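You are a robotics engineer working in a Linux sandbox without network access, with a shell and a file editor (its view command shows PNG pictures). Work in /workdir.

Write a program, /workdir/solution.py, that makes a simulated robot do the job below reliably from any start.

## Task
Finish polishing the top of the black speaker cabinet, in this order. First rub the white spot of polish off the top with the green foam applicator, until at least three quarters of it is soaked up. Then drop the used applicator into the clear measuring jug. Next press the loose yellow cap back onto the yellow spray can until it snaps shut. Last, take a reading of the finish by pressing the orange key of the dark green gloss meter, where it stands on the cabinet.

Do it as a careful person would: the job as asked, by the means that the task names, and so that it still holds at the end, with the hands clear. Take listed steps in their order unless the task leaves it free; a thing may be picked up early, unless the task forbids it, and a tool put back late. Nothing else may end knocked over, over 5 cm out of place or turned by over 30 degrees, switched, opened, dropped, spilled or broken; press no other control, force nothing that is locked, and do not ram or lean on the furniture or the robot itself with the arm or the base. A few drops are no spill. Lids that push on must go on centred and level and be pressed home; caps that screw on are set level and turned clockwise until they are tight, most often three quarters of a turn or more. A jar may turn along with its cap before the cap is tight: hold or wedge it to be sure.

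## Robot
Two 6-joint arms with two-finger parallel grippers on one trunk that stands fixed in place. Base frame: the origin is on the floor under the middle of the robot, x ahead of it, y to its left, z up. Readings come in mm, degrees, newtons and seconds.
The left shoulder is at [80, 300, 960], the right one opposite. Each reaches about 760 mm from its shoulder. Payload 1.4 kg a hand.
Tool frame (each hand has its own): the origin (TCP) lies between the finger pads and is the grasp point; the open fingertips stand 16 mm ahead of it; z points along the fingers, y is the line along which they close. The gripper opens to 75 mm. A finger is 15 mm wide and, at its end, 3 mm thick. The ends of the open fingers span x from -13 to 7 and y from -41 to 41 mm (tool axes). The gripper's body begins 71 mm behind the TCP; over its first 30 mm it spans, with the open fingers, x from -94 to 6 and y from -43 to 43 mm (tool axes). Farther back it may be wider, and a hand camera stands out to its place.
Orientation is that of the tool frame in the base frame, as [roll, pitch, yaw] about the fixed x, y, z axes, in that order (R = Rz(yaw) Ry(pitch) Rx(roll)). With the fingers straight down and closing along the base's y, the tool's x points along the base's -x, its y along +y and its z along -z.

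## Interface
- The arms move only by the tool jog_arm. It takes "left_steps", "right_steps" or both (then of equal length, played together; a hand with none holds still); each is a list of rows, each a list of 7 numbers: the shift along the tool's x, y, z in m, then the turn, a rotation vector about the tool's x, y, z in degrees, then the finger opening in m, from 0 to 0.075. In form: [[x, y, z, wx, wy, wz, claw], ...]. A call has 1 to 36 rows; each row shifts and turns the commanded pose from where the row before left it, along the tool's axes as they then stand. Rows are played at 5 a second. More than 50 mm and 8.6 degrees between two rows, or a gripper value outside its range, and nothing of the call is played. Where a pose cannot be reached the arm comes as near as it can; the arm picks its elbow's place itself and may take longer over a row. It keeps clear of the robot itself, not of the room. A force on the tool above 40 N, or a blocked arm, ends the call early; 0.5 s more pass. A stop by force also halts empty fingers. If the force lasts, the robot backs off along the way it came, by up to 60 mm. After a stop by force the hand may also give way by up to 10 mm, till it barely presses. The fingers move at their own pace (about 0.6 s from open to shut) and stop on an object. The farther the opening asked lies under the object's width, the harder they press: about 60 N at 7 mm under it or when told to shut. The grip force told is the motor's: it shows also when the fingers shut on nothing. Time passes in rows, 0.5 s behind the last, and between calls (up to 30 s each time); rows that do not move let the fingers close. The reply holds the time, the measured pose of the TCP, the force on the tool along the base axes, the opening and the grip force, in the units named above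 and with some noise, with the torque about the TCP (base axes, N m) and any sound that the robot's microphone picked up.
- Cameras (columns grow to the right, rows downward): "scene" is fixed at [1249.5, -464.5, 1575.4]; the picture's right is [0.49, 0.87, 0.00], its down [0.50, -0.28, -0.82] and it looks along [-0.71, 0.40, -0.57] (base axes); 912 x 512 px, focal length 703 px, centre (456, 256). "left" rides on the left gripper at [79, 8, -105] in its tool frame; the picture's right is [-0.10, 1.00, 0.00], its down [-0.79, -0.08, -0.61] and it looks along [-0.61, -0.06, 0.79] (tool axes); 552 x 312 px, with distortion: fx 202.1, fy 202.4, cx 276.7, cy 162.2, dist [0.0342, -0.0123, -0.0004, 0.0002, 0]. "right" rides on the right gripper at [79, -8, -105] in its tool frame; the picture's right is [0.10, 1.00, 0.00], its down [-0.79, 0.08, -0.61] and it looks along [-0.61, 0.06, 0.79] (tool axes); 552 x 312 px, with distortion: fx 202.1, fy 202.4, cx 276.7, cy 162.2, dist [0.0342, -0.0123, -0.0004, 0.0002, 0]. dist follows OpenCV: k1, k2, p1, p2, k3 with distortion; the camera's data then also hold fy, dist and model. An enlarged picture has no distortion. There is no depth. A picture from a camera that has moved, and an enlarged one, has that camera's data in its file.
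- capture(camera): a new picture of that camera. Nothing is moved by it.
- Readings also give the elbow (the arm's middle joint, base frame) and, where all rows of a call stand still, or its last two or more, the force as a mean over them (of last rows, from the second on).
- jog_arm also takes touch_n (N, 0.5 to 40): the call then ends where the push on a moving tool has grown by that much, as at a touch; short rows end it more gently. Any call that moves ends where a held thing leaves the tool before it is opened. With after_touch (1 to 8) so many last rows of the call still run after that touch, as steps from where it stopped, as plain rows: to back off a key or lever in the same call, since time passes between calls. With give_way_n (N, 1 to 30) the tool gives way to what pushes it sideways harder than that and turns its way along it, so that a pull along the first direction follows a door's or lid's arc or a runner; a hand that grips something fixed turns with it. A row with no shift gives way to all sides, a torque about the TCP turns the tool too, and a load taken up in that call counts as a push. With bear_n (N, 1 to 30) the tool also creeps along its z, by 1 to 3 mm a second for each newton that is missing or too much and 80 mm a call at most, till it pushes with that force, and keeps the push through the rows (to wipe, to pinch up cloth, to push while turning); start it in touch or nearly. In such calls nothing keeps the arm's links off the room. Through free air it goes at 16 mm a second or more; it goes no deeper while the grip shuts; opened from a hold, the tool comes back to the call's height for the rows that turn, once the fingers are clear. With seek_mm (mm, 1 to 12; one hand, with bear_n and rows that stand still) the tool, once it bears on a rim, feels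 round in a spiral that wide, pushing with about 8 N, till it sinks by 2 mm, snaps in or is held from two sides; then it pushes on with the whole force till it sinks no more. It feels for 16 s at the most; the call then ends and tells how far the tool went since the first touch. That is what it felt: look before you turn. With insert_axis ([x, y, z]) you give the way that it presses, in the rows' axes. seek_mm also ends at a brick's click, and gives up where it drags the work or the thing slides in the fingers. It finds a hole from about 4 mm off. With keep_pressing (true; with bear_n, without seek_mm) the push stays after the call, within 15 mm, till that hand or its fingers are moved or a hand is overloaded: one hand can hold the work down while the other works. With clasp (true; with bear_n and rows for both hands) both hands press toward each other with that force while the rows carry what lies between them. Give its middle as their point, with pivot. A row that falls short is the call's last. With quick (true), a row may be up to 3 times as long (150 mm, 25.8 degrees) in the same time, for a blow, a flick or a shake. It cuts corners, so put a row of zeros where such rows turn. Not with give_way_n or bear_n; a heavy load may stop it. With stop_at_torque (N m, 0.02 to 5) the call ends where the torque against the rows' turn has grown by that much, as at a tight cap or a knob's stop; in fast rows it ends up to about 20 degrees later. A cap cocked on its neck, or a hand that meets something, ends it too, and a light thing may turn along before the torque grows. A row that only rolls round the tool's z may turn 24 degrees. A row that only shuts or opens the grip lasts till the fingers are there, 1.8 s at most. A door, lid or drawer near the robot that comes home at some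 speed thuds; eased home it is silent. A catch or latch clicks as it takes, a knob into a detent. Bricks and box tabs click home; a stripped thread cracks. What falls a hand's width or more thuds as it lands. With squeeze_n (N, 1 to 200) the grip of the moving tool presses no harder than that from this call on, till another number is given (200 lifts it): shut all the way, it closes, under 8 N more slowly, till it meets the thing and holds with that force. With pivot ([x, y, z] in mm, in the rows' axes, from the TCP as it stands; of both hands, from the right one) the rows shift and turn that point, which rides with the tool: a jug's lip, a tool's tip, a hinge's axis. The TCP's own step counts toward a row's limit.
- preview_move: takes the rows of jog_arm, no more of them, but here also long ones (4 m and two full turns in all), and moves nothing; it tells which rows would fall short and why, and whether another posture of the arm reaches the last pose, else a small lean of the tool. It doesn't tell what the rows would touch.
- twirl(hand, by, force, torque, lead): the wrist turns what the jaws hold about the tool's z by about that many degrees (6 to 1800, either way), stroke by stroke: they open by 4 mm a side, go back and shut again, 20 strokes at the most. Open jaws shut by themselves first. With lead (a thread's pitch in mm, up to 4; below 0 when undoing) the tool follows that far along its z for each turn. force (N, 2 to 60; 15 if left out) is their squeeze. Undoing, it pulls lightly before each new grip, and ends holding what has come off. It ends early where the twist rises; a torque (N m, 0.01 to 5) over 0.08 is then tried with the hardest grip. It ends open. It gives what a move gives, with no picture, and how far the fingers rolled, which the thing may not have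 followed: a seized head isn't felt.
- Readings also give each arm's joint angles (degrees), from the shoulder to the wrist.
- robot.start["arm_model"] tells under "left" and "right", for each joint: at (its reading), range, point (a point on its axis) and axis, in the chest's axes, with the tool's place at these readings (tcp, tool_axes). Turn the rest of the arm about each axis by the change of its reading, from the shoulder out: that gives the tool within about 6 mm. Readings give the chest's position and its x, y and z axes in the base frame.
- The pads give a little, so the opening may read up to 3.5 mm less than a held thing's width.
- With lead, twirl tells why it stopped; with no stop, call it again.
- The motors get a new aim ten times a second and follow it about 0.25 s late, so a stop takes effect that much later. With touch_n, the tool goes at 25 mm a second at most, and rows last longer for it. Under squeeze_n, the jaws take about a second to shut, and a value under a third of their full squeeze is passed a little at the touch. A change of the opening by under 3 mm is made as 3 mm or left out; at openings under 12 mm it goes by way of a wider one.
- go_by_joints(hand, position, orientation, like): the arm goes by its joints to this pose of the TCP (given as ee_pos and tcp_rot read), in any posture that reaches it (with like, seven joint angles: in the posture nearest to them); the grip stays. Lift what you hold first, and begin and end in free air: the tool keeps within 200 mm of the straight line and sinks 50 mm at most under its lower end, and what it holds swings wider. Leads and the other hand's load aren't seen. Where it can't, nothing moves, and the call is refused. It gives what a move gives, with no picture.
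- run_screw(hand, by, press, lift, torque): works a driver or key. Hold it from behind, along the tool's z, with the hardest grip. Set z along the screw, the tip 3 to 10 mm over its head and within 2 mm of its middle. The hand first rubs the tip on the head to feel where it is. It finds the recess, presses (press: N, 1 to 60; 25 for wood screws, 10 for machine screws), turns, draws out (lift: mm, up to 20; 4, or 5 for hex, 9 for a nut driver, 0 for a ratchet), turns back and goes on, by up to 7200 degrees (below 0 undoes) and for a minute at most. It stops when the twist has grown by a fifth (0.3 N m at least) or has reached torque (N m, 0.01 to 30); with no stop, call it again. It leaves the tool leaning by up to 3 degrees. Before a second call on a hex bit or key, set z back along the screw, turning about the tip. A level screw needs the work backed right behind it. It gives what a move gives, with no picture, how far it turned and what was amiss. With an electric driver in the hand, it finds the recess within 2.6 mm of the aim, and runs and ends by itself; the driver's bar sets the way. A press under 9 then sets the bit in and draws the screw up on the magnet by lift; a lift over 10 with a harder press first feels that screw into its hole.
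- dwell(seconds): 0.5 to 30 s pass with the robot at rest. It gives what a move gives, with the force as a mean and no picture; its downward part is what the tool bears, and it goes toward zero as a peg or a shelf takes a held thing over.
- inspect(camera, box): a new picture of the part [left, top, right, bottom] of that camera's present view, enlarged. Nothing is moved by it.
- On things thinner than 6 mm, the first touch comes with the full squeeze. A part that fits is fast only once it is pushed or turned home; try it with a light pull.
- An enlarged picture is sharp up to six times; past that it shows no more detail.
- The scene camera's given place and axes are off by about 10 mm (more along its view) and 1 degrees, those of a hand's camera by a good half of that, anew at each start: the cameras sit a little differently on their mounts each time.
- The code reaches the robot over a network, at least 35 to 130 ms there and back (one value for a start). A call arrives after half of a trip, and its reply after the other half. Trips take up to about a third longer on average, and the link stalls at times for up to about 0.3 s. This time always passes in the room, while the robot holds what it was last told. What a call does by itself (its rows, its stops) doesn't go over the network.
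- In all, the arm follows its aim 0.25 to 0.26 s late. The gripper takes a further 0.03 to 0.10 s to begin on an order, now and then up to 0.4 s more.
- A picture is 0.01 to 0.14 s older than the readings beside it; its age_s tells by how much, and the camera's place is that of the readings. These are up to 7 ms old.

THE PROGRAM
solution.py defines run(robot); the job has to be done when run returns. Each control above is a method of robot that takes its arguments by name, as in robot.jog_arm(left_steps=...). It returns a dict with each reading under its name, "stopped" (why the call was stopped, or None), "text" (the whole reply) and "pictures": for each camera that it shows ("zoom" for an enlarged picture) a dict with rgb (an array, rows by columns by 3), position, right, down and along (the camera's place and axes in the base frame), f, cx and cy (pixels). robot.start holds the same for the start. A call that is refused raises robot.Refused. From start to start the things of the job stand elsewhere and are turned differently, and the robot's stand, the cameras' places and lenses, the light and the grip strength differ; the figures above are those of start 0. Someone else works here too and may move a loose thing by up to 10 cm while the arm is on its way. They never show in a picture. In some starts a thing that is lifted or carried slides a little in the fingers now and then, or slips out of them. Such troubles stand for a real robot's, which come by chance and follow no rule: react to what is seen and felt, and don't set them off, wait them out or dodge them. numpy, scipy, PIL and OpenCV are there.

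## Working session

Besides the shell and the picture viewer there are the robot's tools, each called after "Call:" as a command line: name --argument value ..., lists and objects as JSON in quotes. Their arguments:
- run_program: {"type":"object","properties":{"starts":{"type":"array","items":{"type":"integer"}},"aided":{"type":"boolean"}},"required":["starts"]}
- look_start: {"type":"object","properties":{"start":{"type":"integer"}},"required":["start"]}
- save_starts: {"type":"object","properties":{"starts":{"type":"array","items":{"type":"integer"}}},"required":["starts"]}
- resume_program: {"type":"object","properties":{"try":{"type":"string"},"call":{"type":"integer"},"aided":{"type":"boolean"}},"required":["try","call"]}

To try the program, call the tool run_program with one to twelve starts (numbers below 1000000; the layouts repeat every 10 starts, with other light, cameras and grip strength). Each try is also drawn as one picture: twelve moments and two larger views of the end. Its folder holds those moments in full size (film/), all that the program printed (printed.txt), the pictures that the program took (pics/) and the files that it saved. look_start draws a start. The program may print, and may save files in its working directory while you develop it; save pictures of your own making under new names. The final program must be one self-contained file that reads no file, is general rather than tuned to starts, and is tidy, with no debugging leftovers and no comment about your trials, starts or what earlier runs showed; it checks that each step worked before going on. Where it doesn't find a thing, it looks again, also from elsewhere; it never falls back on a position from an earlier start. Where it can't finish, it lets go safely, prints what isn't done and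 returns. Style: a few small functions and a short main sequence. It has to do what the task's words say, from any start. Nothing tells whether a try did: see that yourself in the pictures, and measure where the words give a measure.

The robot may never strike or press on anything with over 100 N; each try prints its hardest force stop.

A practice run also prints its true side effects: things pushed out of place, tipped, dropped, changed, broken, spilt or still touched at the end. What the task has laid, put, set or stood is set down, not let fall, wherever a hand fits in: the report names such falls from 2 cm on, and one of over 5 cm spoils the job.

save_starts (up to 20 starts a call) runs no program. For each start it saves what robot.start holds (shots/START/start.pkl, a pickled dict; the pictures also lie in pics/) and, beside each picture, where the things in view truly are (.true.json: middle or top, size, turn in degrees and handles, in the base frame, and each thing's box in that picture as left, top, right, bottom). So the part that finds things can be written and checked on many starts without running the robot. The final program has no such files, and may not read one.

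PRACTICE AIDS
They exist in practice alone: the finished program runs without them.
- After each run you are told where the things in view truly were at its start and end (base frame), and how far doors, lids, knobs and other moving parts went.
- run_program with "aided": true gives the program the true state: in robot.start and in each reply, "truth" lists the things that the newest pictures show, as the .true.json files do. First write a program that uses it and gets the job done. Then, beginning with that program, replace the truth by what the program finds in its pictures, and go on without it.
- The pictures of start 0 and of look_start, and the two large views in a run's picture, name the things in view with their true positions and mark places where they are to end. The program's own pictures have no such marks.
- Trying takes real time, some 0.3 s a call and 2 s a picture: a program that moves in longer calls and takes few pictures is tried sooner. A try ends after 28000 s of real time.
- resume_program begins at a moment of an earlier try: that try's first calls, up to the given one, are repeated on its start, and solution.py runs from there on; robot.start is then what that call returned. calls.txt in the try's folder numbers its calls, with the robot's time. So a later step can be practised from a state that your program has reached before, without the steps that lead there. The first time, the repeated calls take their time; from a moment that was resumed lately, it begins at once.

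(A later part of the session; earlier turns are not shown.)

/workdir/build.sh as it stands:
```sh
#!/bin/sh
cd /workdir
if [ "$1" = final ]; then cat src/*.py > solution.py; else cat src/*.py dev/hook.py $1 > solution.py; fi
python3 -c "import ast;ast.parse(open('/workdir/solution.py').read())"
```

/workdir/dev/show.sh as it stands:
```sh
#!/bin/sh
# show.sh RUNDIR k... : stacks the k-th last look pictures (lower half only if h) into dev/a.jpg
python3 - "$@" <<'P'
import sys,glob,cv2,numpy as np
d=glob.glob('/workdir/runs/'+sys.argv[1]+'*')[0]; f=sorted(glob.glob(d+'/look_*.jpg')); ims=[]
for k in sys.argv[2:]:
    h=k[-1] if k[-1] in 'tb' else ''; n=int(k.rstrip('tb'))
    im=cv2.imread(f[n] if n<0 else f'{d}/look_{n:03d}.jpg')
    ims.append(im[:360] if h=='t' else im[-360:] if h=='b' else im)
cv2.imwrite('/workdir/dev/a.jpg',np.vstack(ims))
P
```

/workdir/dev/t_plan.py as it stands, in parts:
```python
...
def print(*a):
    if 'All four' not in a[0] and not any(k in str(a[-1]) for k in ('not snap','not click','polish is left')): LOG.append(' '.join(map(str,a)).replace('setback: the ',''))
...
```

View /workdir/dev/a.jpg

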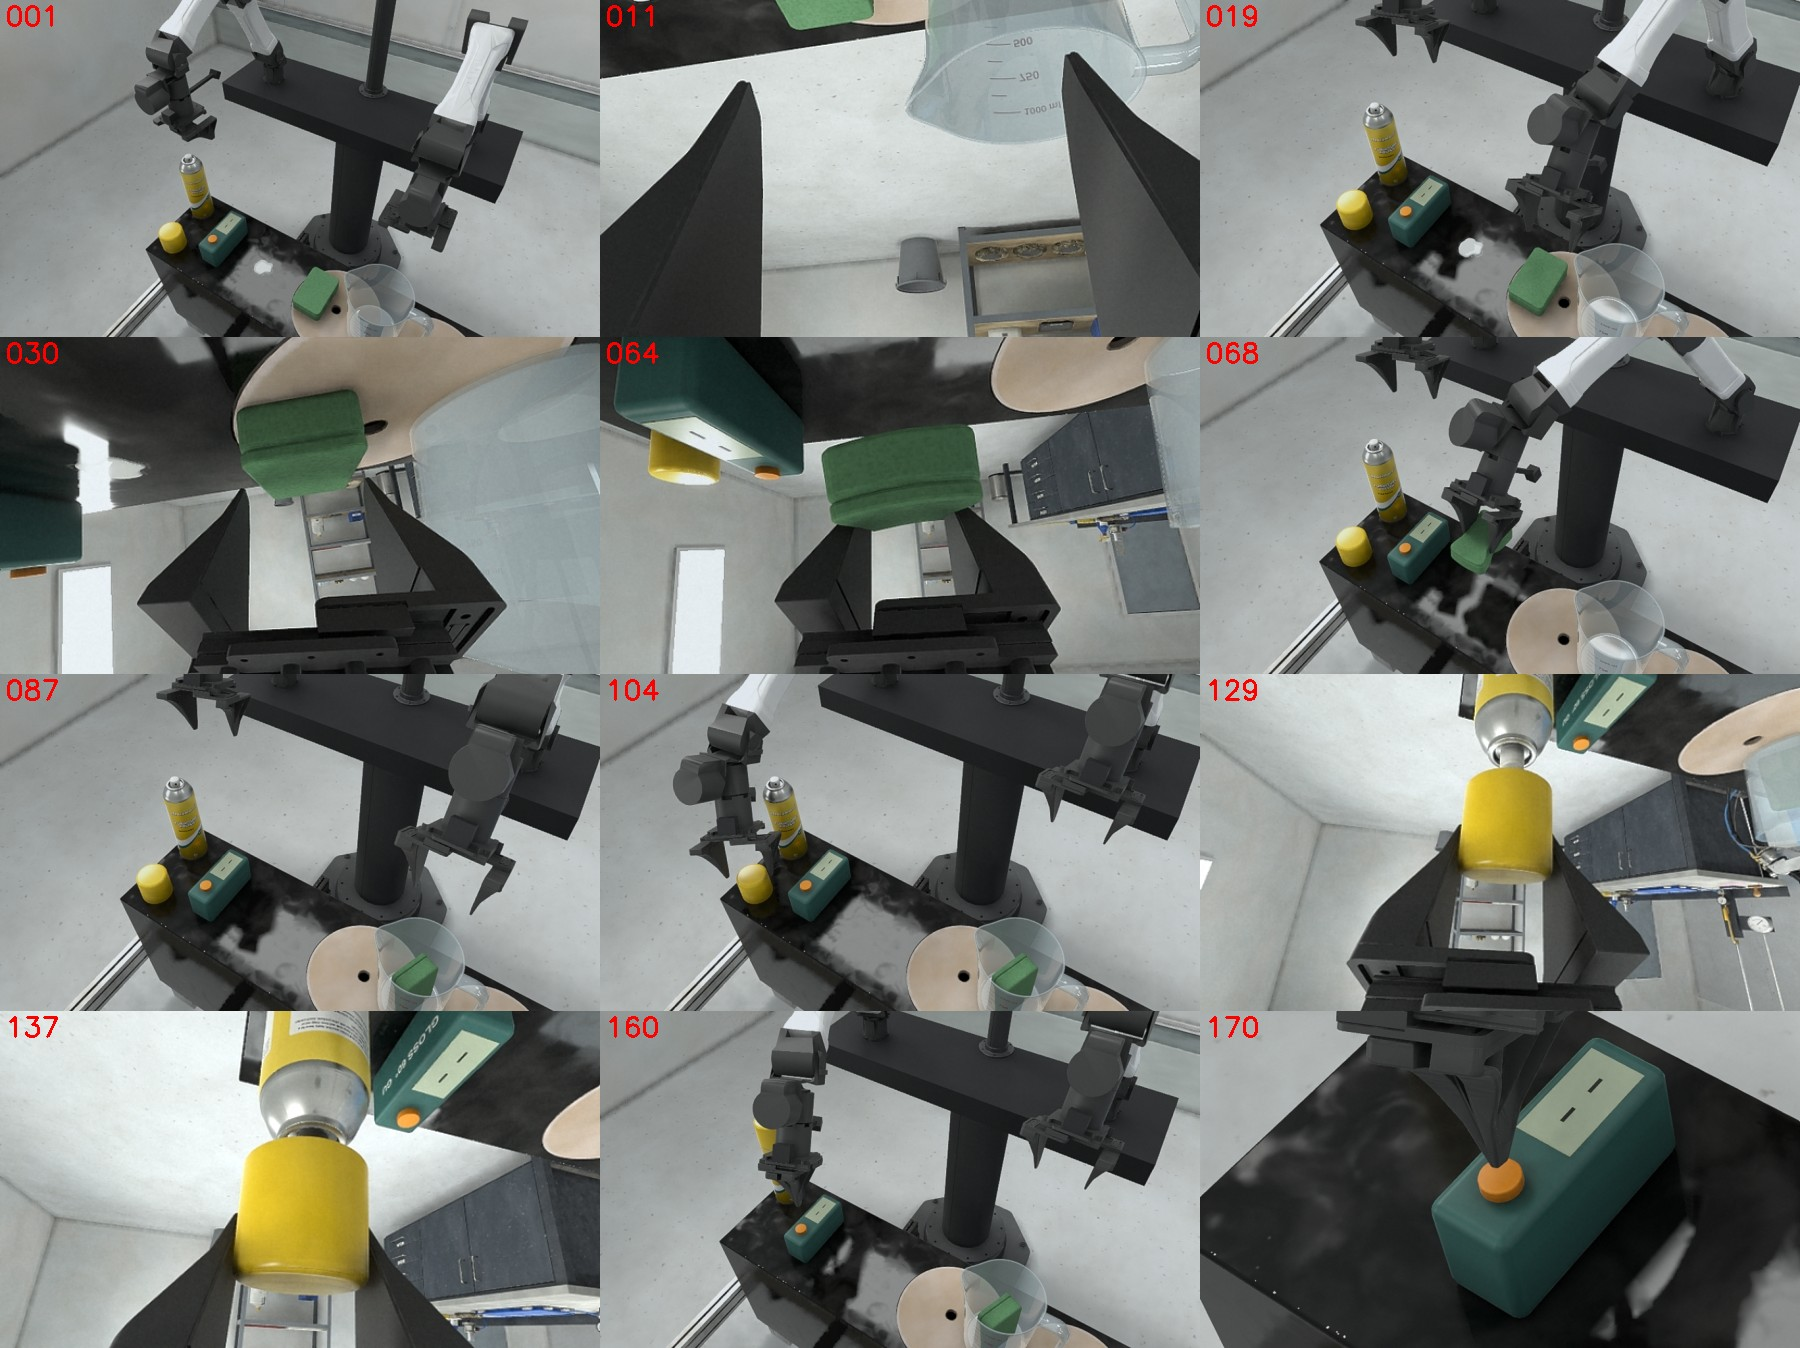

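Call:
run_program --starts '[600138,611240,622351,633462,644573,655684,666795,677806,688917,699028,710139,721248]'

```text
start 600138: the program ran to its end; ended at 190 s after 151 calls; force stops 0; side effects: none; picture: runs/031_start600138/film.png
truly, at the start (base frame, mm): green foam applicator middle [590.0, 170.0, 767.0]; measuring jug middle [590.0, 315.0, 823.0], turned 90.0 degrees; furniture polish can middle [537.0, -201.0, 847.0], turned 145.0 degrees; orange meter key middle [623.0, -80.0, 816.0], slid to -0.0 (shut 0.0, open 3.0); masking disc middle [592.0, 221.0, 747.0], turned 90.0 degrees; masking disc middle [593.0, 428.0, 747.0], turned 127.0 degrees; lid middle [650.0, -190.0, 776.0], turned 90.0 degrees; gloss meter middle [590.0, -80.0, 781.0], turned 90.0 degrees; masked speaker cabinet middle [592.0, 305.0, 584.0], turned 90.0 degrees; masking disc middle [593.0, 634.0, 747.0], turned 164.0 degrees
truly, at the end (base frame, mm): green foam applicator middle [586.0, 287.0, 802.0]; measuring jug middle [590.0, 315.0, 823.0], turned 90.0 degrees; furniture polish can middle [536.0, -202.0, 847.0], turned 145.0 degrees; orange meter key middle [623.0, -80.0, 816.0], slid to -0.0 (shut 0.0, open 3.0); lid middle [536.0, -202.0, 940.0], turned 65.0 degrees; gloss meter middle [590.0, -80.0, 781.0], turned 90.0 degrees; masking disc middle [592.0, 221.0, 747.0], turned 90.0 degrees; masking disc middle [593.0, 428.0, 747.0], turned 127.0 degrees
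truly, parts that move: orange meter key slides from 0 (shut) to 3 (open) mm: -0 at the start, -0 to 3 on the way, -0 at the end
All four steps are done.

start 611240: the program ran to its end; ended at 184 s after 158 calls; force stops 0; side effects: none; picture: runs/031_start611240/film.png
truly, at the start (base frame, mm): green foam applicator middle [546.0, 131.0, 767.0]; measuring jug middle [540.0, 265.0, 823.0], turned 90.0 degrees; furniture polish can middle [498.0, -219.0, 847.0], turned -78.0 degrees; orange meter key middle [573.0, -130.0, 816.0], slid to -0.0 (shut 0.0, open 3.0); masking disc middle [543.0, 378.0, 747.0], turned 127.0 degrees; lid middle [600.0, -240.0, 776.0], turned 90.0 degrees; masking disc middle [542.0, 171.0, 747.0], turned 90.0 degrees; gloss meter middle [540.0, -130.0, 781.0], turned 90.0 degrees; masked speaker cabinet middle [542.0, 255.0, 584.0], turned 90.0 degrees; masking disc middle [543.0, 584.0, 747.0], turned 164.0 degrees
truly, at the end (base frame, mm): green foam applicator middle [546.0, 258.0, 802.0]; measuring jug middle [540.0, 265.0, 823.0], turned 90.0 degrees; furniture polish can middle [498.0, -219.0, 847.0], turned -78.0 degrees; orange meter key middle [573.0, -130.0, 816.0], slid to -0.0 (shut 0.0, open 3.0); lid middle [498.0, -219.0, 940.0], turned 74.0 degrees; gloss meter middle [540.0, -130.0, 781.0], turned 90.0 degrees; masking disc middle [543.0, 171.0, 747.0], turned 90.0 degrees; masking disc middle [543.0, 378.0, 747.0], turned 127.0 degrees; masking disc middle [543.0, 584.0, 747.0], turned 164.0 degrees
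truly, parts that move: orange meter key slides from 0 (shut) to 3 (open) mm: -0 at the start, -0 to 3 on the way, -0 at the end
All four steps are done.

start 622351: the program ran to its end; ended at 246 s after 206 calls; force stops 0; side effects: none; picture: runs/031_start622351/film.png
truly, at the start (base frame, mm): green foam applicator middle [540.0, 220.0, 767.0]; measuring jug middle [540.0, 365.0, 823.0], turned 90.0 degrees; furniture polish can middle [466.0, -117.0, 847.0], turned -106.0 degrees; orange meter key middle [573.0, -30.0, 816.0], slid to -0.0 (shut 0.0, open 3.0); masking disc middle [542.0, 271.0, 747.0], turned 90.0 degrees; masking disc middle [543.0, 478.0, 747.0], turned 127.0 degrees; lid middle [600.0, -140.0, 776.0], turned 90.0 degrees; gloss meter middle [540.0, -30.0, 781.0], turned 90.0 degrees; masked speaker cabinet middle [542.0, 355.0, 584.0], turned 90.0 degrees; masking disc middle [543.0, 684.0, 747.0], turned 164.0 degrees
truly, at the end (base frame, mm): green foam applicator middle [530.0, 346.0, 802.0]; measuring jug middle [540.0, 365.0, 823.0], turned 90.0 degrees; furniture polish can middle [466.0, -117.0, 847.0], turned -106.0 degrees; orange meter key middle [579.0, -27.0, 816.0], slid to -0.0 (shut 0.0, open 3.0); lid middle [466.0, -117.0, 940.0], turned 92.0 degrees; gloss meter middle [546.0, -27.0, 781.0], turned 90.0 degrees; masking disc middle [543.0, 271.0, 747.0], turned 90.0 degrees; masking disc middle [543.0, 478.0, 747.0], turned 127.0 degrees
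truly, parts that move: orange meter key slides from 0 (shut) to 3 (open) mm: -0 at the start, -0 to 1.9 on the way, -0 at the end
Setback: the key did not click
All four steps are done.

start 633462: the program ran to its end; ended at 196 s after 158 calls; force stops 0; side effects: none; picture: runs/031_start633462/film.png
truly, at the start (base frame, mm): green foam applicator middle [533.0, 127.0, 767.0]; measuring jug middle [540.0, 265.0, 823.0], turned 90.0 degrees; furniture polish can middle [476.0, -214.0, 847.0], turned -1.0 degrees; orange meter key middle [573.0, -130.0, 816.0], slid to -0.0 (shut 0.0, open 3.0); masking disc middle [543.0, 378.0, 747.0], turned 127.0 degrees; lid middle [600.0, -240.0, 776.0], turned 90.0 degrees; masking disc middle [542.0, 171.0, 747.0], turned 90.0 degrees; gloss meter middle [540.0, -130.0, 781.0], turned 90.0 degrees; masked speaker cabinet middle [542.0, 255.0, 584.0], turned 90.0 degrees; masking disc middle [543.0, 584.0, 747.0], turned 164.0 degrees
truly, at the end (base frame, mm): green foam applicator middle [545.0, 261.0, 802.0]; measuring jug middle [540.0, 265.0, 823.0], turned 90.0 degrees; furniture polish can middle [476.0, -214.0, 847.0], turned 0.0 degrees; orange meter key middle [573.0, -130.0, 816.0], slid to -0.0 (shut 0.0, open 3.0); lid middle [476.0, -214.0, 940.0], turned 81.0 degrees; gloss meter middle [540.0, -130.0, 781.0], turned 90.0 degrees; masking disc middle [543.0, 171.0, 747.0], turned 90.0 degrees; masking disc middle [543.0, 378.0, 747.0], turned 127.0 degrees; masking disc middle [543.0, 584.0, 747.0], turned 164.0 degrees
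truly, parts that move: orange meter key slides from 0 (shut) to 3 (open) mm: -0 at the start, -0 to 3 on the way, -0 at the end
All four steps are done.

start 644573: the program ran to its end; ended at 190 s after 165 calls; force stops 0; side effects: none; picture: runs/031_start644573/film.png
truly, at the start (base frame, mm): green foam applicator middle [590.0, 120.0, 767.0]; measuring jug middle [590.0, 265.0, 823.0], turned 90.0 degrees; furniture polish can middle [511.0, -203.0, 847.0], turned -103.0 degrees; orange meter key middle [623.0, -130.0, 816.0], slid to -0.0 (shut 0.0, open 3.0); masking disc middle [593.0, 378.0, 747.0], turned 127.0 degrees; masking disc middle [592.0, 171.0, 747.0], turned 90.0 degrees; gloss meter middle [590.0, -130.0, 781.0], turned 90.0 degrees; lid middle [650.0, -240.0, 776.0], turned 90.0 degrees; masked speaker cabinet middle [592.0, 255.0, 584.0], turned 90.0 degrees; masking disc middle [593.0, 584.0, 747.0], turned 164.0 degrees
truly, at the end (base frame, mm): green foam applicator middle [595.0, 253.0, 802.0]; measuring jug middle [590.0, 265.0, 823.0], turned 90.0 degrees; furniture polish can middle [511.0, -203.0, 847.0], turned -103.0 degrees; orange meter key middle [624.0, -130.0, 816.0], slid to -0.0 (shut 0.0, open 3.0); lid middle [511.0, -203.0, 940.0], turned 87.0 degrees; gloss meter middle [591.0, -130.0, 781.0], turned 90.0 degrees; masking disc middle [592.0, 171.0, 747.0], turned 90.0 degrees; masking disc middle [593.0, 378.0, 747.0], turned 127.0 degrees; masking disc middle [593.0, 584.0, 747.0], turned 164.0 degrees
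truly, parts that move: orange meter key slides from 0 (shut) to 3 (open) mm: -0 at the start, -0 to 3 on the way, -0 at the end
All four steps are done.

start 655684: the program ran to its end; ended at 183 s after 156 calls; force stops 0; side effects: none; picture: runs/031_start655684/film.png
truly, at the start (base frame, mm): green foam applicator middle [540.0, 170.0, 767.0]; measuring jug middle [540.0, 315.0, 823.0], turned 90.0 degrees; furniture polish can middle [501.0, -167.0, 847.0], turned 98.0 degrees; orange meter key middle [573.0, -80.0, 816.0], slid to -0.0 (shut 0.0, open 3.0); masking disc middle [542.0, 221.0, 747.0], turned 90.0 degrees; masking disc middle [543.0, 428.0, 747.0], turned 127.0 degrees; lid middle [600.0, -190.0, 776.0], turned 90.0 degrees; gloss meter middle [540.0, -80.0, 781.0], turned 90.0 degrees; masked speaker cabinet middle [542.0, 305.0, 584.0], turned 90.0 degrees; masking disc middle [543.0, 634.0, 747.0], turned 164.0 degrees
truly, at the end (base frame, mm): green foam applicator middle [538.0, 296.0, 802.0]; measuring jug middle [540.0, 315.0, 823.0], turned 90.0 degrees; furniture polish can middle [501.0, -167.0, 847.0], turned 98.0 degrees; orange meter key middle [573.0, -80.0, 816.0], slid to -0.0 (shut 0.0, open 3.0); lid middle [501.0, -167.0, 940.0], turned 81.0 degrees; gloss meter middle [540.0, -80.0, 781.0], turned 90.0 degrees; masking disc middle [542.0, 221.0, 747.0], turned 90.0 degrees; masking disc middle [543.0, 428.0, 747.0], turned 127.0 degrees
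truly, parts that move: orange meter key slides from 0 (shut) to 3 (open) mm: -0 at the start, -0 to 3 on the way, -0 at the end
All four steps are done.

start 666795: the program ran to its end; ended at 188 s after 154 calls; force stops 0; side effects: none; picture: runs/031_start666795/film.png
truly, at the start (base frame, mm): green foam applicator middle [540.0, 170.0, 767.0]; measuring jug middle [540.0, 315.0, 823.0], turned 90.0 degrees; furniture polish can middle [504.0, -184.0, 847.0], turned -32.0 degrees; orange meter key middle [573.0, -80.0, 816.0], slid to -0.0 (shut 0.0, open 3.0); masking disc middle [542.0, 221.0, 747.0], turned 90.0 degrees; masking disc middle [543.0, 428.0, 747.0], turned 127.0 degrees; lid middle [600.0, -190.0, 776.0], turned 90.0 degrees; gloss meter middle [540.0, -80.0, 781.0], turned 90.0 degrees; masked speaker cabinet middle [542.0, 305.0, 584.0], turned 90.0 degrees; masking disc middle [543.0, 634.0, 747.0], turned 164.0 degrees
truly, at the end (base frame, mm): green foam applicator middle [541.0, 291.0, 802.0]; measuring jug middle [540.0, 315.0, 823.0], turned 90.0 degrees; furniture polish can middle [504.0, -185.0, 847.0], turned -32.0 degrees; orange meter key middle [573.0, -80.0, 816.0], slid to -0.0 (shut 0.0, open 3.0); lid middle [504.0, -185.0, 940.0], turned 74.0 degrees; gloss meter middle [540.0, -80.0, 781.0], turned 90.0 degrees; masking disc middle [543.0, 221.0, 747.0], turned 90.0 degrees; masking disc middle [543.0, 428.0, 747.0], turned 127.0 degrees
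truly, parts that move: orange meter key slides from 0 (shut) to 3 (open) mm: -0 at the start, -0 to 3 on the way, -0 at the end
All four steps are done.

start 677806: the program ran to its end; ended at 186 s after 140 calls; force stops 0; side effects: none; picture: runs/031_start677806/film.png
truly, at the start (base frame, mm): green foam applicator middle [490.0, 120.0, 767.0]; measuring jug middle [490.0, 265.0, 823.0], turned 90.0 degrees; furniture polish can middle [409.0, -261.0, 847.0], turned -86.0 degrees; orange meter key middle [523.0, -130.0, 816.0], slid to -0.0 (shut 0.0, open 3.0); lid middle [550.0, -240.0, 776.0], turned 90.0 degrees; gloss meter middle [490.0, -130.0, 781.0], turned 90.0 degrees; masking disc middle [493.0, 378.0, 747.0], turned 127.0 degrees; masking disc middle [492.0, 171.0, 747.0], turned 90.0 degrees; masked speaker cabinet middle [492.0, 255.0, 584.0], turned 90.0 degrees; masking disc middle [493.0, 584.0, 747.0], turned 164.0 degrees
truly, at the end (base frame, mm): green foam applicator middle [495.0, 246.0, 802.0]; measuring jug middle [490.0, 265.0, 823.0], turned 90.0 degrees; furniture polish can middle [409.0, -261.0, 847.0], turned -86.0 degrees; orange meter key middle [523.0, -130.0, 816.0], slid to -0.0 (shut 0.0, open 3.0); lid middle [409.0, -261.0, 940.0], turned 117.0 degrees; gloss meter middle [490.0, -130.0, 781.0], turned 90.0 degrees; masking disc middle [493.0, 171.0, 747.0], turned 90.0 degrees; masking disc middle [493.0, 378.0, 747.0], turned 127.0 degrees; masking disc middle [493.0, 584.0, 747.0], turned 164.0 degrees
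truly, parts that move: orange meter key slides from 0 (shut) to 3 (open) mm: -0 at the start, -0 to 3 on the way, -0 at the end
All four steps are done.

start 688917: the program ran to its end; ended at 193 s after 162 calls; force stops 0; side effects: none; picture: runs/031_start688917/film.png
truly, at the start (base frame, mm): green foam applicator middle [540.0, 220.0, 767.0]; measuring jug middle [540.0, 365.0, 823.0], turned 90.0 degrees; furniture polish can middle [480.0, -104.0, 847.0], turned -8.0 degrees; orange meter key middle [573.0, -30.0, 816.0], slid to -0.0 (shut 0.0, open 3.0); masking disc middle [542.0, 271.0, 747.0], turned 90.0 degrees; masking disc middle [543.0, 478.0, 747.0], turned 127.0 degrees; lid middle [600.0, -140.0, 776.0], turned 90.0 degrees; gloss meter middle [540.0, -30.0, 781.0], turned 90.0 degrees; masked speaker cabinet middle [542.0, 355.0, 584.0], turned 90.0 degrees; masking disc middle [543.0, 684.0, 747.0], turned 164.0 degrees
truly, at the end (base frame, mm): green foam applicator middle [541.0, 342.0, 802.0]; measuring jug middle [540.0, 365.0, 823.0], turned 90.0 degrees; furniture polish can middle [481.0, -105.0, 847.0], turned -8.0 degrees; orange meter key middle [573.0, -30.0, 816.0], slid to -0.0 (shut 0.0, open 3.0); lid middle [481.0, -105.0, 940.0], turned 100.0 degrees; gloss meter middle [540.0, -30.0, 781.0], turned 90.0 degrees; masking disc middle [543.0, 271.0, 747.0], turned 90.0 degrees; masking disc middle [543.0, 478.0, 747.0], turned 127.0 degrees
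truly, parts that move: orange meter key slides from 0 (shut) to 3 (open) mm: -0 at the start, -0 to 3 on the way, -0 at the end
All four steps are done.

start 699028: the program ran to its end; ended at 193 s after 159 calls; force stops 0; side effects: none; picture: runs/031_start699028/film.png
truly, at the start (base frame, mm): green foam applicator middle [590.0, 170.0, 767.0]; measuring jug middle [590.0, 315.0, 823.0], turned 90.0 degrees; furniture polish can middle [537.0, -201.0, 847.0], turned 145.0 degrees; orange meter key middle [623.0, -80.0, 816.0], slid to -0.0 (shut 0.0, open 3.0); masking disc middle [592.0, 221.0, 747.0], turned 90.0 degrees; masking disc middle [593.0, 428.0, 747.0], turned 127.0 degrees; lid middle [650.0, -190.0, 776.0], turned 90.0 degrees; gloss meter middle [590.0, -80.0, 781.0], turned 90.0 degrees; masked speaker cabinet middle [592.0, 305.0, 584.0], turned 90.0 degrees; masking disc middle [593.0, 634.0, 747.0], turned 164.0 degrees
truly, at the end (base frame, mm): green foam applicator middle [577.0, 293.0, 802.0]; measuring jug middle [590.0, 315.0, 823.0], turned 90.0 degrees; furniture polish can middle [537.0, -202.0, 847.0], turned 145.0 degrees; orange meter key middle [623.0, -80.0, 816.0], slid to -0.0 (shut 0.0, open 3.0); lid middle [537.0, -202.0, 940.0], turned 64.0 degrees; gloss meter middle [590.0, -80.0, 781.0], turned 90.0 degrees; masking disc middle [593.0, 221.0, 747.0], turned 90.0 degrees; masking disc middle [593.0, 428.0, 747.0], turned 127.0 degrees
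truly, parts that move: orange meter key slides from 0 (shut) to 3 (open) mm: -0 at the start, -0 to 3 on the way, -0 at the end
All four steps are done.

start 710139: the program ran to its end; ended at 188 s after 152 calls; force stops 0; side effects: none; picture: runs/031_start710139/film.png
truly, at the start (base frame, mm): green foam applicator middle [540.0, 170.0, 767.0]; measuring jug middle [540.0, 315.0, 823.0], turned 90.0 degrees; furniture polish can middle [462.0, -159.0, 847.0], turned 20.0 degrees; orange meter key middle [573.0, -80.0, 816.0], slid to -0.0 (shut 0.0, open 3.0); masking disc middle [542.0, 221.0, 747.0], turned 90.0 degrees; masking disc middle [543.0, 428.0, 747.0], turned 127.0 degrees; lid middle [600.0, -190.0, 776.0], turned 90.0 degrees; gloss meter middle [540.0, -80.0, 781.0], turned 90.0 degrees; masked speaker cabinet middle [542.0, 305.0, 584.0], turned 90.0 degrees; masking disc middle [543.0, 634.0, 747.0], turned 164.0 degrees
truly, at the end (base frame, mm): green foam applicator middle [539.0, 300.0, 802.0]; measuring jug middle [540.0, 315.0, 823.0], turned 90.0 degrees; furniture polish can middle [463.0, -161.0, 847.0], turned 19.0 degrees; orange meter key middle [573.0, -80.0, 816.0], slid to -0.0 (shut 0.0, open 3.0); lid middle [463.0, -161.0, 940.0], turned 92.0 degrees; gloss meter middle [540.0, -80.0, 781.0], turned 90.0 degrees; masking disc middle [542.0, 221.0, 747.0], turned 90.0 degrees; masking disc middle [543.0, 428.0, 747.0], turned 127.0 degrees
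truly, parts that move: orange meter key slides from 0 (shut) to 3 (open) mm: -0 at the start, -0 to 3 on the way, -0 at the end
All four steps are done.

start 721248: the program ran to its end; ended at 200 s after 159 calls; force stops 0; side effects: none; picture: runs/031_start721248/film.png
truly, at the start (base frame, mm): green foam applicator middle [590.0, 170.0, 767.0]; measuring jug middle [590.0, 315.0, 823.0], turned 90.0 degrees; furniture polish can middle [537.0, -201.0, 847.0], turned 145.0 degrees; orange meter key middle [623.0, -80.0, 816.0], slid to -0.0 (shut 0.0, open 3.0); masking disc middle [592.0, 221.0, 747.0], turned 90.0 degrees; masking disc middle [593.0, 428.0, 747.0], turned 127.0 degrees; lid middle [650.0, -190.0, 776.0], turned 90.0 degrees; gloss meter middle [590.0, -80.0, 781.0], turned 90.0 degrees; masked speaker cabinet middle [592.0, 305.0, 584.0], turned 90.0 degrees; masking disc middle [593.0, 634.0, 747.0], turned 164.0 degrees
truly, at the end (base frame, mm): green foam applicator middle [592.0, 297.0, 802.0]; measuring jug middle [590.0, 315.0, 823.0], turned 90.0 degrees; furniture polish can middle [537.0, -202.0, 847.0], turned 144.0 degrees; orange meter key middle [623.0, -80.0, 816.0], slid to -0.0 (shut 0.0, open 3.0); lid middle [537.0, -202.0, 940.0], turned 67.0 degrees; gloss meter middle [590.0, -80.0, 781.0], turned 90.0 degrees; masking disc middle [592.0, 221.0, 747.0], turned 90.0 degrees; masking disc middle [593.0, 428.0, 747.0], turned 127.0 degrees
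truly, parts that move: orange meter key slides from 0 (shut) to 3 (open) mm: -0 at the start, -0 to 3 on the way, -0 at the end
All four steps are done.
```

```bash
cd /workdir; d=runs/031_start622351; ls $d $d/film; sed -n '128,206p' $d/calls.txt | cut -c1-170 | grep -v inspect; python3 - <<'E'
import glob,json,cv2,numpy as np
d='runs/031_start622351'; fs=sorted(glob.glob(d+'/pics/*_zoom.png'))
L=[f for f in fs][-24:]; print([f[-12:-9] for f in L])
pick=[L[i] for i in (2,3,6,7,14,15,18,19)]+sorted(glob.glob(d+'/film/*.png'))[-1:]
ims=[]
for f in pick:
    im=cv2.resize(cv2.imread(f),(600,337),interpolation=cv2.INTER_AREA); cv2.putText(im,f[-12:-9],(5,25),0,0.9,(0,0,255),2); ims.append(im)
cv2.imwrite('dev/a.jpg',np.vstack([np.hstack(ims[i:i+3]) for i in range(0,9,3)]),[1,90])
E
```

```text
runs/031_start622351:
calls.txt
film
film.png
pics
printed.txt
solution.py

runs/031_start622351/film:
00_0s.png
01_20s.png
02_33s.png
03_61s.png
04_82s.png
05_94s.png
06_118s.png
07_133s.png
08_156s.png
09_189s.png
10_211s.png
11_246s.png
128 158.6 s jog_arm
129 159.6 s jog_arm
130 161.4 s jog_arm
131 162.6 s jog_arm
132 164.3 s jog_arm
133 169.8 s jog_arm
134 171.6 s jog_arm
135 174.9 s jog_arm
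136 176.1 s jog_arm
141 179.2 s jog_arm
142 180.0 s jog_arm
143 180.8 s jog_arm
144 181.7 s jog_arm
145 182.5 s jog_arm
146 183.3 s jog_arm
151 185.8 s jog_arm
152 186.7 s jog_arm
153 187.7 s jog_arm
154 188.5 s jog_arm
155 189.3 s jog_arm
156 190.2 s jog_arm
157 191.0 s jog_arm
158 191.9 s jog_arm
159 192.9 s jog_arm
160 194.0 s jog_arm
161 195.0 s jog_arm
162 196.0 s jog_arm
163 197.0 s jog_arm
164 198.1 s jog_arm
165 199.1 s jog_arm
166 200.2 s jog_arm
167 201.3 s dwell
168 202.4 s jog_arm
169 203.8 s jog_arm
170 205.2 s jog_arm
171 207.3 s dwell
172 208.2 s jog_arm
173 209.0 s jog_arm
174 209.8 s jog_arm
175 211.0 s jog_arm
176 212.4 s jog_arm
177 215.6 s jog_arm
178 217.4 s jog_arm
182 219.7 s jog_arm
183 222.7 s jog_arm
184 225.2 s jog_arm
189 228.3 s jog_arm
190 229.1 s jog_arm
195 231.4 s jog_arm
196 232.5 s jog_arm
197 233.5 s jog_arm
198 234.5 s jog_arm
199 235.5 s jog_arm
200 236.6 s dwell
201 237.7 s jog_arm
202 238.5 s jog_arm
203 240.0 s jog_arm
204 242.1 s jog_arm
205 243.5 s jog_arm
206 245.9 s jog_arm
['127', '132', '133', '134', '135', '159', '160', '161', '162', '170', '171', '172', '173', '205', '206', '207', '212', '213', '214', '215', '218', '219', '220', '221']
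```

View /workdir/dev/a.jpg

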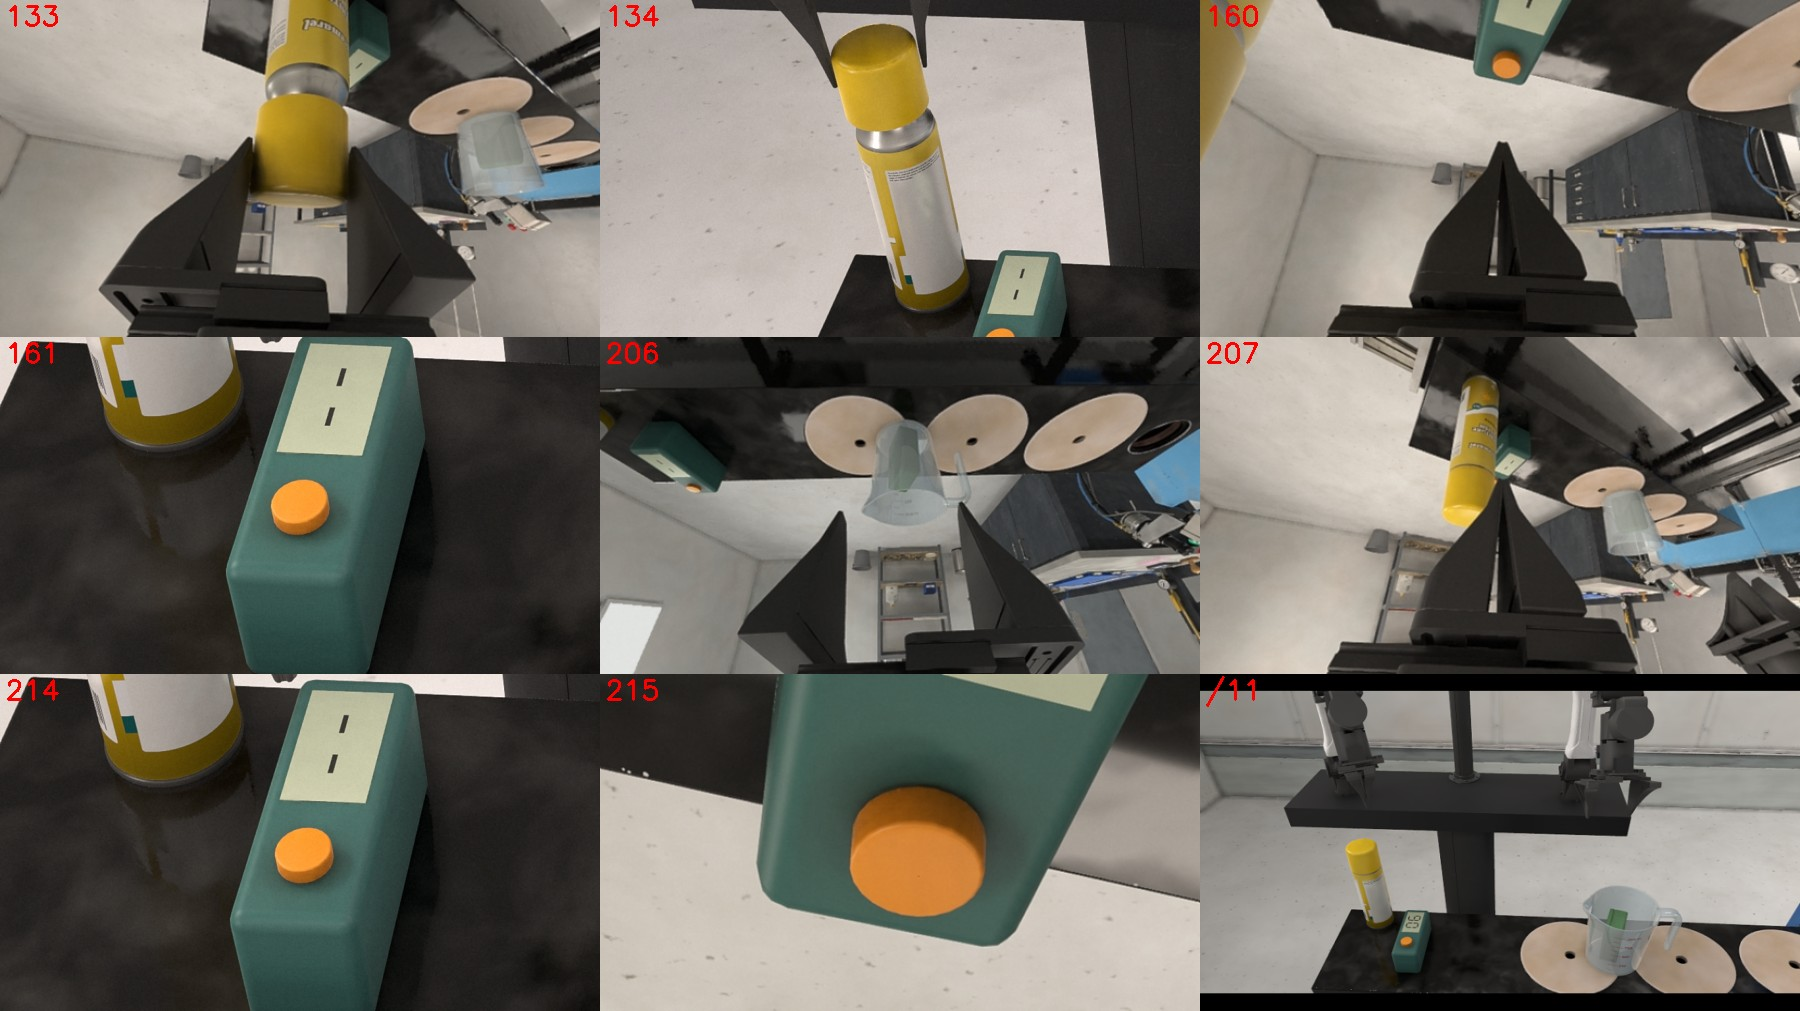

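```bash
cd /workdir; ./build.sh
```

```text
(no output)
```

Call:
run_program --starts '[622351]' --aided true

```text
start 622351: the program ran to its end; ended at 198 s after 171 calls; force stops 0; side effects: none; picture: runs/032_start622351/film.png
truly, at the start (base frame, mm): green foam applicator middle [540.0, 220.0, 767.0]; measuring jug middle [540.0, 365.0, 823.0], turned 90.0 degrees; furniture polish can middle [466.0, -117.0, 847.0], turned -106.0 degrees; orange meter key middle [573.0, -30.0, 816.0], slid to -0.0 (shut 0.0, open 3.0); masking disc middle [542.0, 271.0, 747.0], turned 90.0 degrees; masking disc middle [543.0, 478.0, 747.0], turned 127.0 degrees; lid middle [600.0, -140.0, 776.0], turned 90.0 degrees; gloss meter middle [540.0, -30.0, 781.0], turned 90.0 degrees; masked speaker cabinet middle [542.0, 355.0, 584.0], turned 90.0 degrees; masking disc middle [543.0, 684.0, 747.0], turned 164.0 degrees
truly, at the end (base frame, mm): green foam applicator middle [536.0, 344.0, 802.0]; measuring jug middle [540.0, 365.0, 823.0], turned 90.0 degrees; furniture polish can middle [466.0, -117.0, 847.0], turned -106.0 degrees; orange meter key middle [574.0, -29.0, 816.0], slid to -0.0 (shut 0.0, open 3.0); lid middle [466.0, -117.0, 940.0], turned 91.0 degrees; gloss meter middle [541.0, -29.0, 781.0], turned 90.0 degrees; masking disc middle [543.0, 271.0, 747.0], turned 90.0 degrees; masking disc middle [543.0, 478.0, 747.0], turned 127.0 degrees
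truly, parts that move: orange meter key slides from 0 (shut) to 3 (open) mm: -0 at the start, -0 to 2 on the way, -0 at the end
All four steps are done.
```

```bash
cd /workdir; awk '/take_reading/{f=1} f' runs/032_start622351/log.txt | sed 's/app.*| met/met/; s/| can.*//' | cut -c1-170 | head -60
```

```text
139 t=166 jog r n=2 set_grip<take_reading {'squeeze_n': 20} pos=[ 439.4 -134.9 1019.6] F=[-0.6  0.1 -2.1] w=0.0 g=0.1  
140 t=167 jog r n=2 follow<travel<close_in  pos=[ 439.4 -134.5 1058.7] F=[-5.6 -2.8 -4.6] w=0.0 g=0.1  
141 t=170 jog r n=12 follow<travel<close_in  pos=[554.5 -42.4 933.6] F=[-1.3 -0.8  0.2] w=0.0 g=0.1  
142 t=171 jog r n=3 follow<travel<close_in  pos=[555.3 -38.6 897.3] F=[ 3.3 -0.3  2.9] w=0.0 g=0.1  
146 LOOK met 0.99 [5,-7,7] | key 1.00 [5,-6,7] 
147 t=174 jog r n=5 settle<close_in<take_reading  pos=[558.7 -35.  846.5] F=[1.4 0.  2.3] w=0.0 g=0.1  
148 t=175 jog r n=1 settle<close_in<take_reading  pos=[558.8 -34.6 847. ] F=[-1.4 -2.2 -0.2] w=0.0 g=0.1  
149 t=176 jog r n=1 settle<close_in<take_reading  pos=[558.7 -34.8 846.9] F=[-0.3 -1.   0.7] w=0.0 g=0.0  
150 t=177 jog r n=1 settle<close_in<take_reading  pos=[558.9 -35.1 846.2] F=[1.1 0.6 0.2] w=0.0 g=0.1  
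151 t=178 jog r n=1 settle<close_in<take_reading  pos=[558.3 -35.5 846. ] F=[ 1.5  0.  -0.6] w=0.0 g=0.1  
152 t=178 jog r n=1 settle<close_in<take_reading  pos=[557.7 -35.8 846.2] F=[ 1.1  0.3 -1.2] w=0.0 g=0.0  
153 t=179 jog r n=1 settle<close_in<take_reading  pos=[557.9 -36.1 847.8] F=[ 5.7  3.  -0.8] w=0.0 g=0.0  
154 t=180 jog r n=1 settle<close_in<take_reading  pos=[559.  -34.8 851.2] F=[ 4.6  2.3 -0.8] w=0.0 g=0.0  
158 LOOK met 0.96 [5,-7,6] | key 1.00 [5,-6,7] 
159 t=182 jog r n=2 settle<close_in<take_reading  pos=[560.9 -34.7 842.8] F=[-10.4  -5.7   0. ] w=0.0 g=0.1  
160 t=183 jog r n=1 settle<close_in<take_reading  pos=[559.8 -33.9 838.3] F=[-5.8 -3.2 -0.5] w=0.0 g=0.0  
161 t=184 jog r n=2 pressing<take_reading  pos=[556.3 -36.5 831. ] F=[-8.4 -4.9  0.5] w=0.0 g=0.0  
162 t=185 jog r n=2 pressing<take_reading  pos=[554.2 -36.4 826.4] F=[1.8 0.6 3. ] w=0.0 g=0.1  
163 t=186 jog r n=2 pressing<take_reading  pos=[554.5 -35.7 823.8] F=[4.2 1.9 5. ] w=0.0 g=0.1  ['heard: click']
164 t=187 jog r n=2 pressing<take_reading  pos=[554.5 -35.9 823.2] F=[2.5 1.2 7.2] w=0.0 g=0.1  
165 t=188 dwe r n=0 take_reading {'seconds': 0.5} pos=[554.5 -35.9 823.3] F=[2.3 1.6 6.5] w=0.0 g=0.3  
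166 t=189 jog r n=2 pressing<take_reading  pos=[555.2 -36.  823.9] F=[5.9 4.2 5.3] w=0.0 g=0.0  
167 t=190 jog r n=2 pressing<take_reading  pos=[555.7 -37.1 825.7] F=[5.9 3.  1.6] w=0.0 g=0.5  
168 t=192 jog r n=4 take_reading  pos=[554.5 -34.5 888.8] F=[-3.4 -3.2 -1.5] w=0.0 g=0.0  
169 t=195 jog r n=9 follow<travel<stand_back  pos=[ 501.7  -61.4 1028.1] F=[ 1.   0.4 -2.8] w=0.0 g=0.0  
170 t=198 jog r n=9 follow<travel<stand_back  pos=[ 364.4 -131.  1005.7] F=[5.1 3.6 2.7] w=0.0 g=0.0  
170 SAY All four steps are done.
real time 413
```

```bash
cd /workdir; for d in runs/029_* runs/024_* runs/026* runs/032*; do echo -n "$(basename $d|cut -c1-15) "; grep -B1 "pressing<take_reading" $d/log.txt | grep jog | head -9 | sed 's/.*pos=\[ *\(.*\)\] F=\[\(.*\)\] w=.*g=[0-9.]*/\1 \2/' | awk 'NR==1{x=$1;y=$2;z=$3} {printf "%.0f,%.0f,%.0f f%.0f%s | ",$1-x,$2-y,$3-z,$6,($7?"*":"")}'; echo; done; sh dev/show.sh 032_start622351 146b 158b
```

```text
029_start2 0,0,0 f2 | -0,0,-2 f3 | -0,0,-4 f3* | -1,1,-5 f5 | -1,2,-4 f5 | -0,2,-4 f3 | 
029_start3 0,0,0 f2 | -0,0,-1 f2 | -1,0,-4 f3* | -1,0,-4 f5 | -1,0,-4 f4 | 0,0,-3 f2 | 
029_start381938 0,0,0 f1 | -0,0,-1 f2 | -0,-0,-3 f3* | -1,1,-4 f4 | -0,-0,-3 f4 | 0,1,-2 f2 | 
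029_start9 0,0,0 f1 | -0,0,-1 f3 | -0,0,-2 f3* | -1,0,-4 f5 | -1,1,-3 f4 | 0,0,-1 f2 | 
024_start103007 
024_start234566 
024_start6 
024_start62233 
024_start82645 
024_start92826 
026_start381938 0,0,0 f1 | -0,-0,-1 f3 | -1,0,-3 f4* | -1,-0,-3 f5 | -0,0,-3 f6 | -0,0,-2 f3 | 
032_start622351 0,0,0 f-0 | -4,-3,-7 f0 | -6,-2,-12 f3 | -5,-2,-14 f5* | -5,-2,-15 f7 | -5,-2,-14 f5 | -4,-3,-13 f2 | 
```

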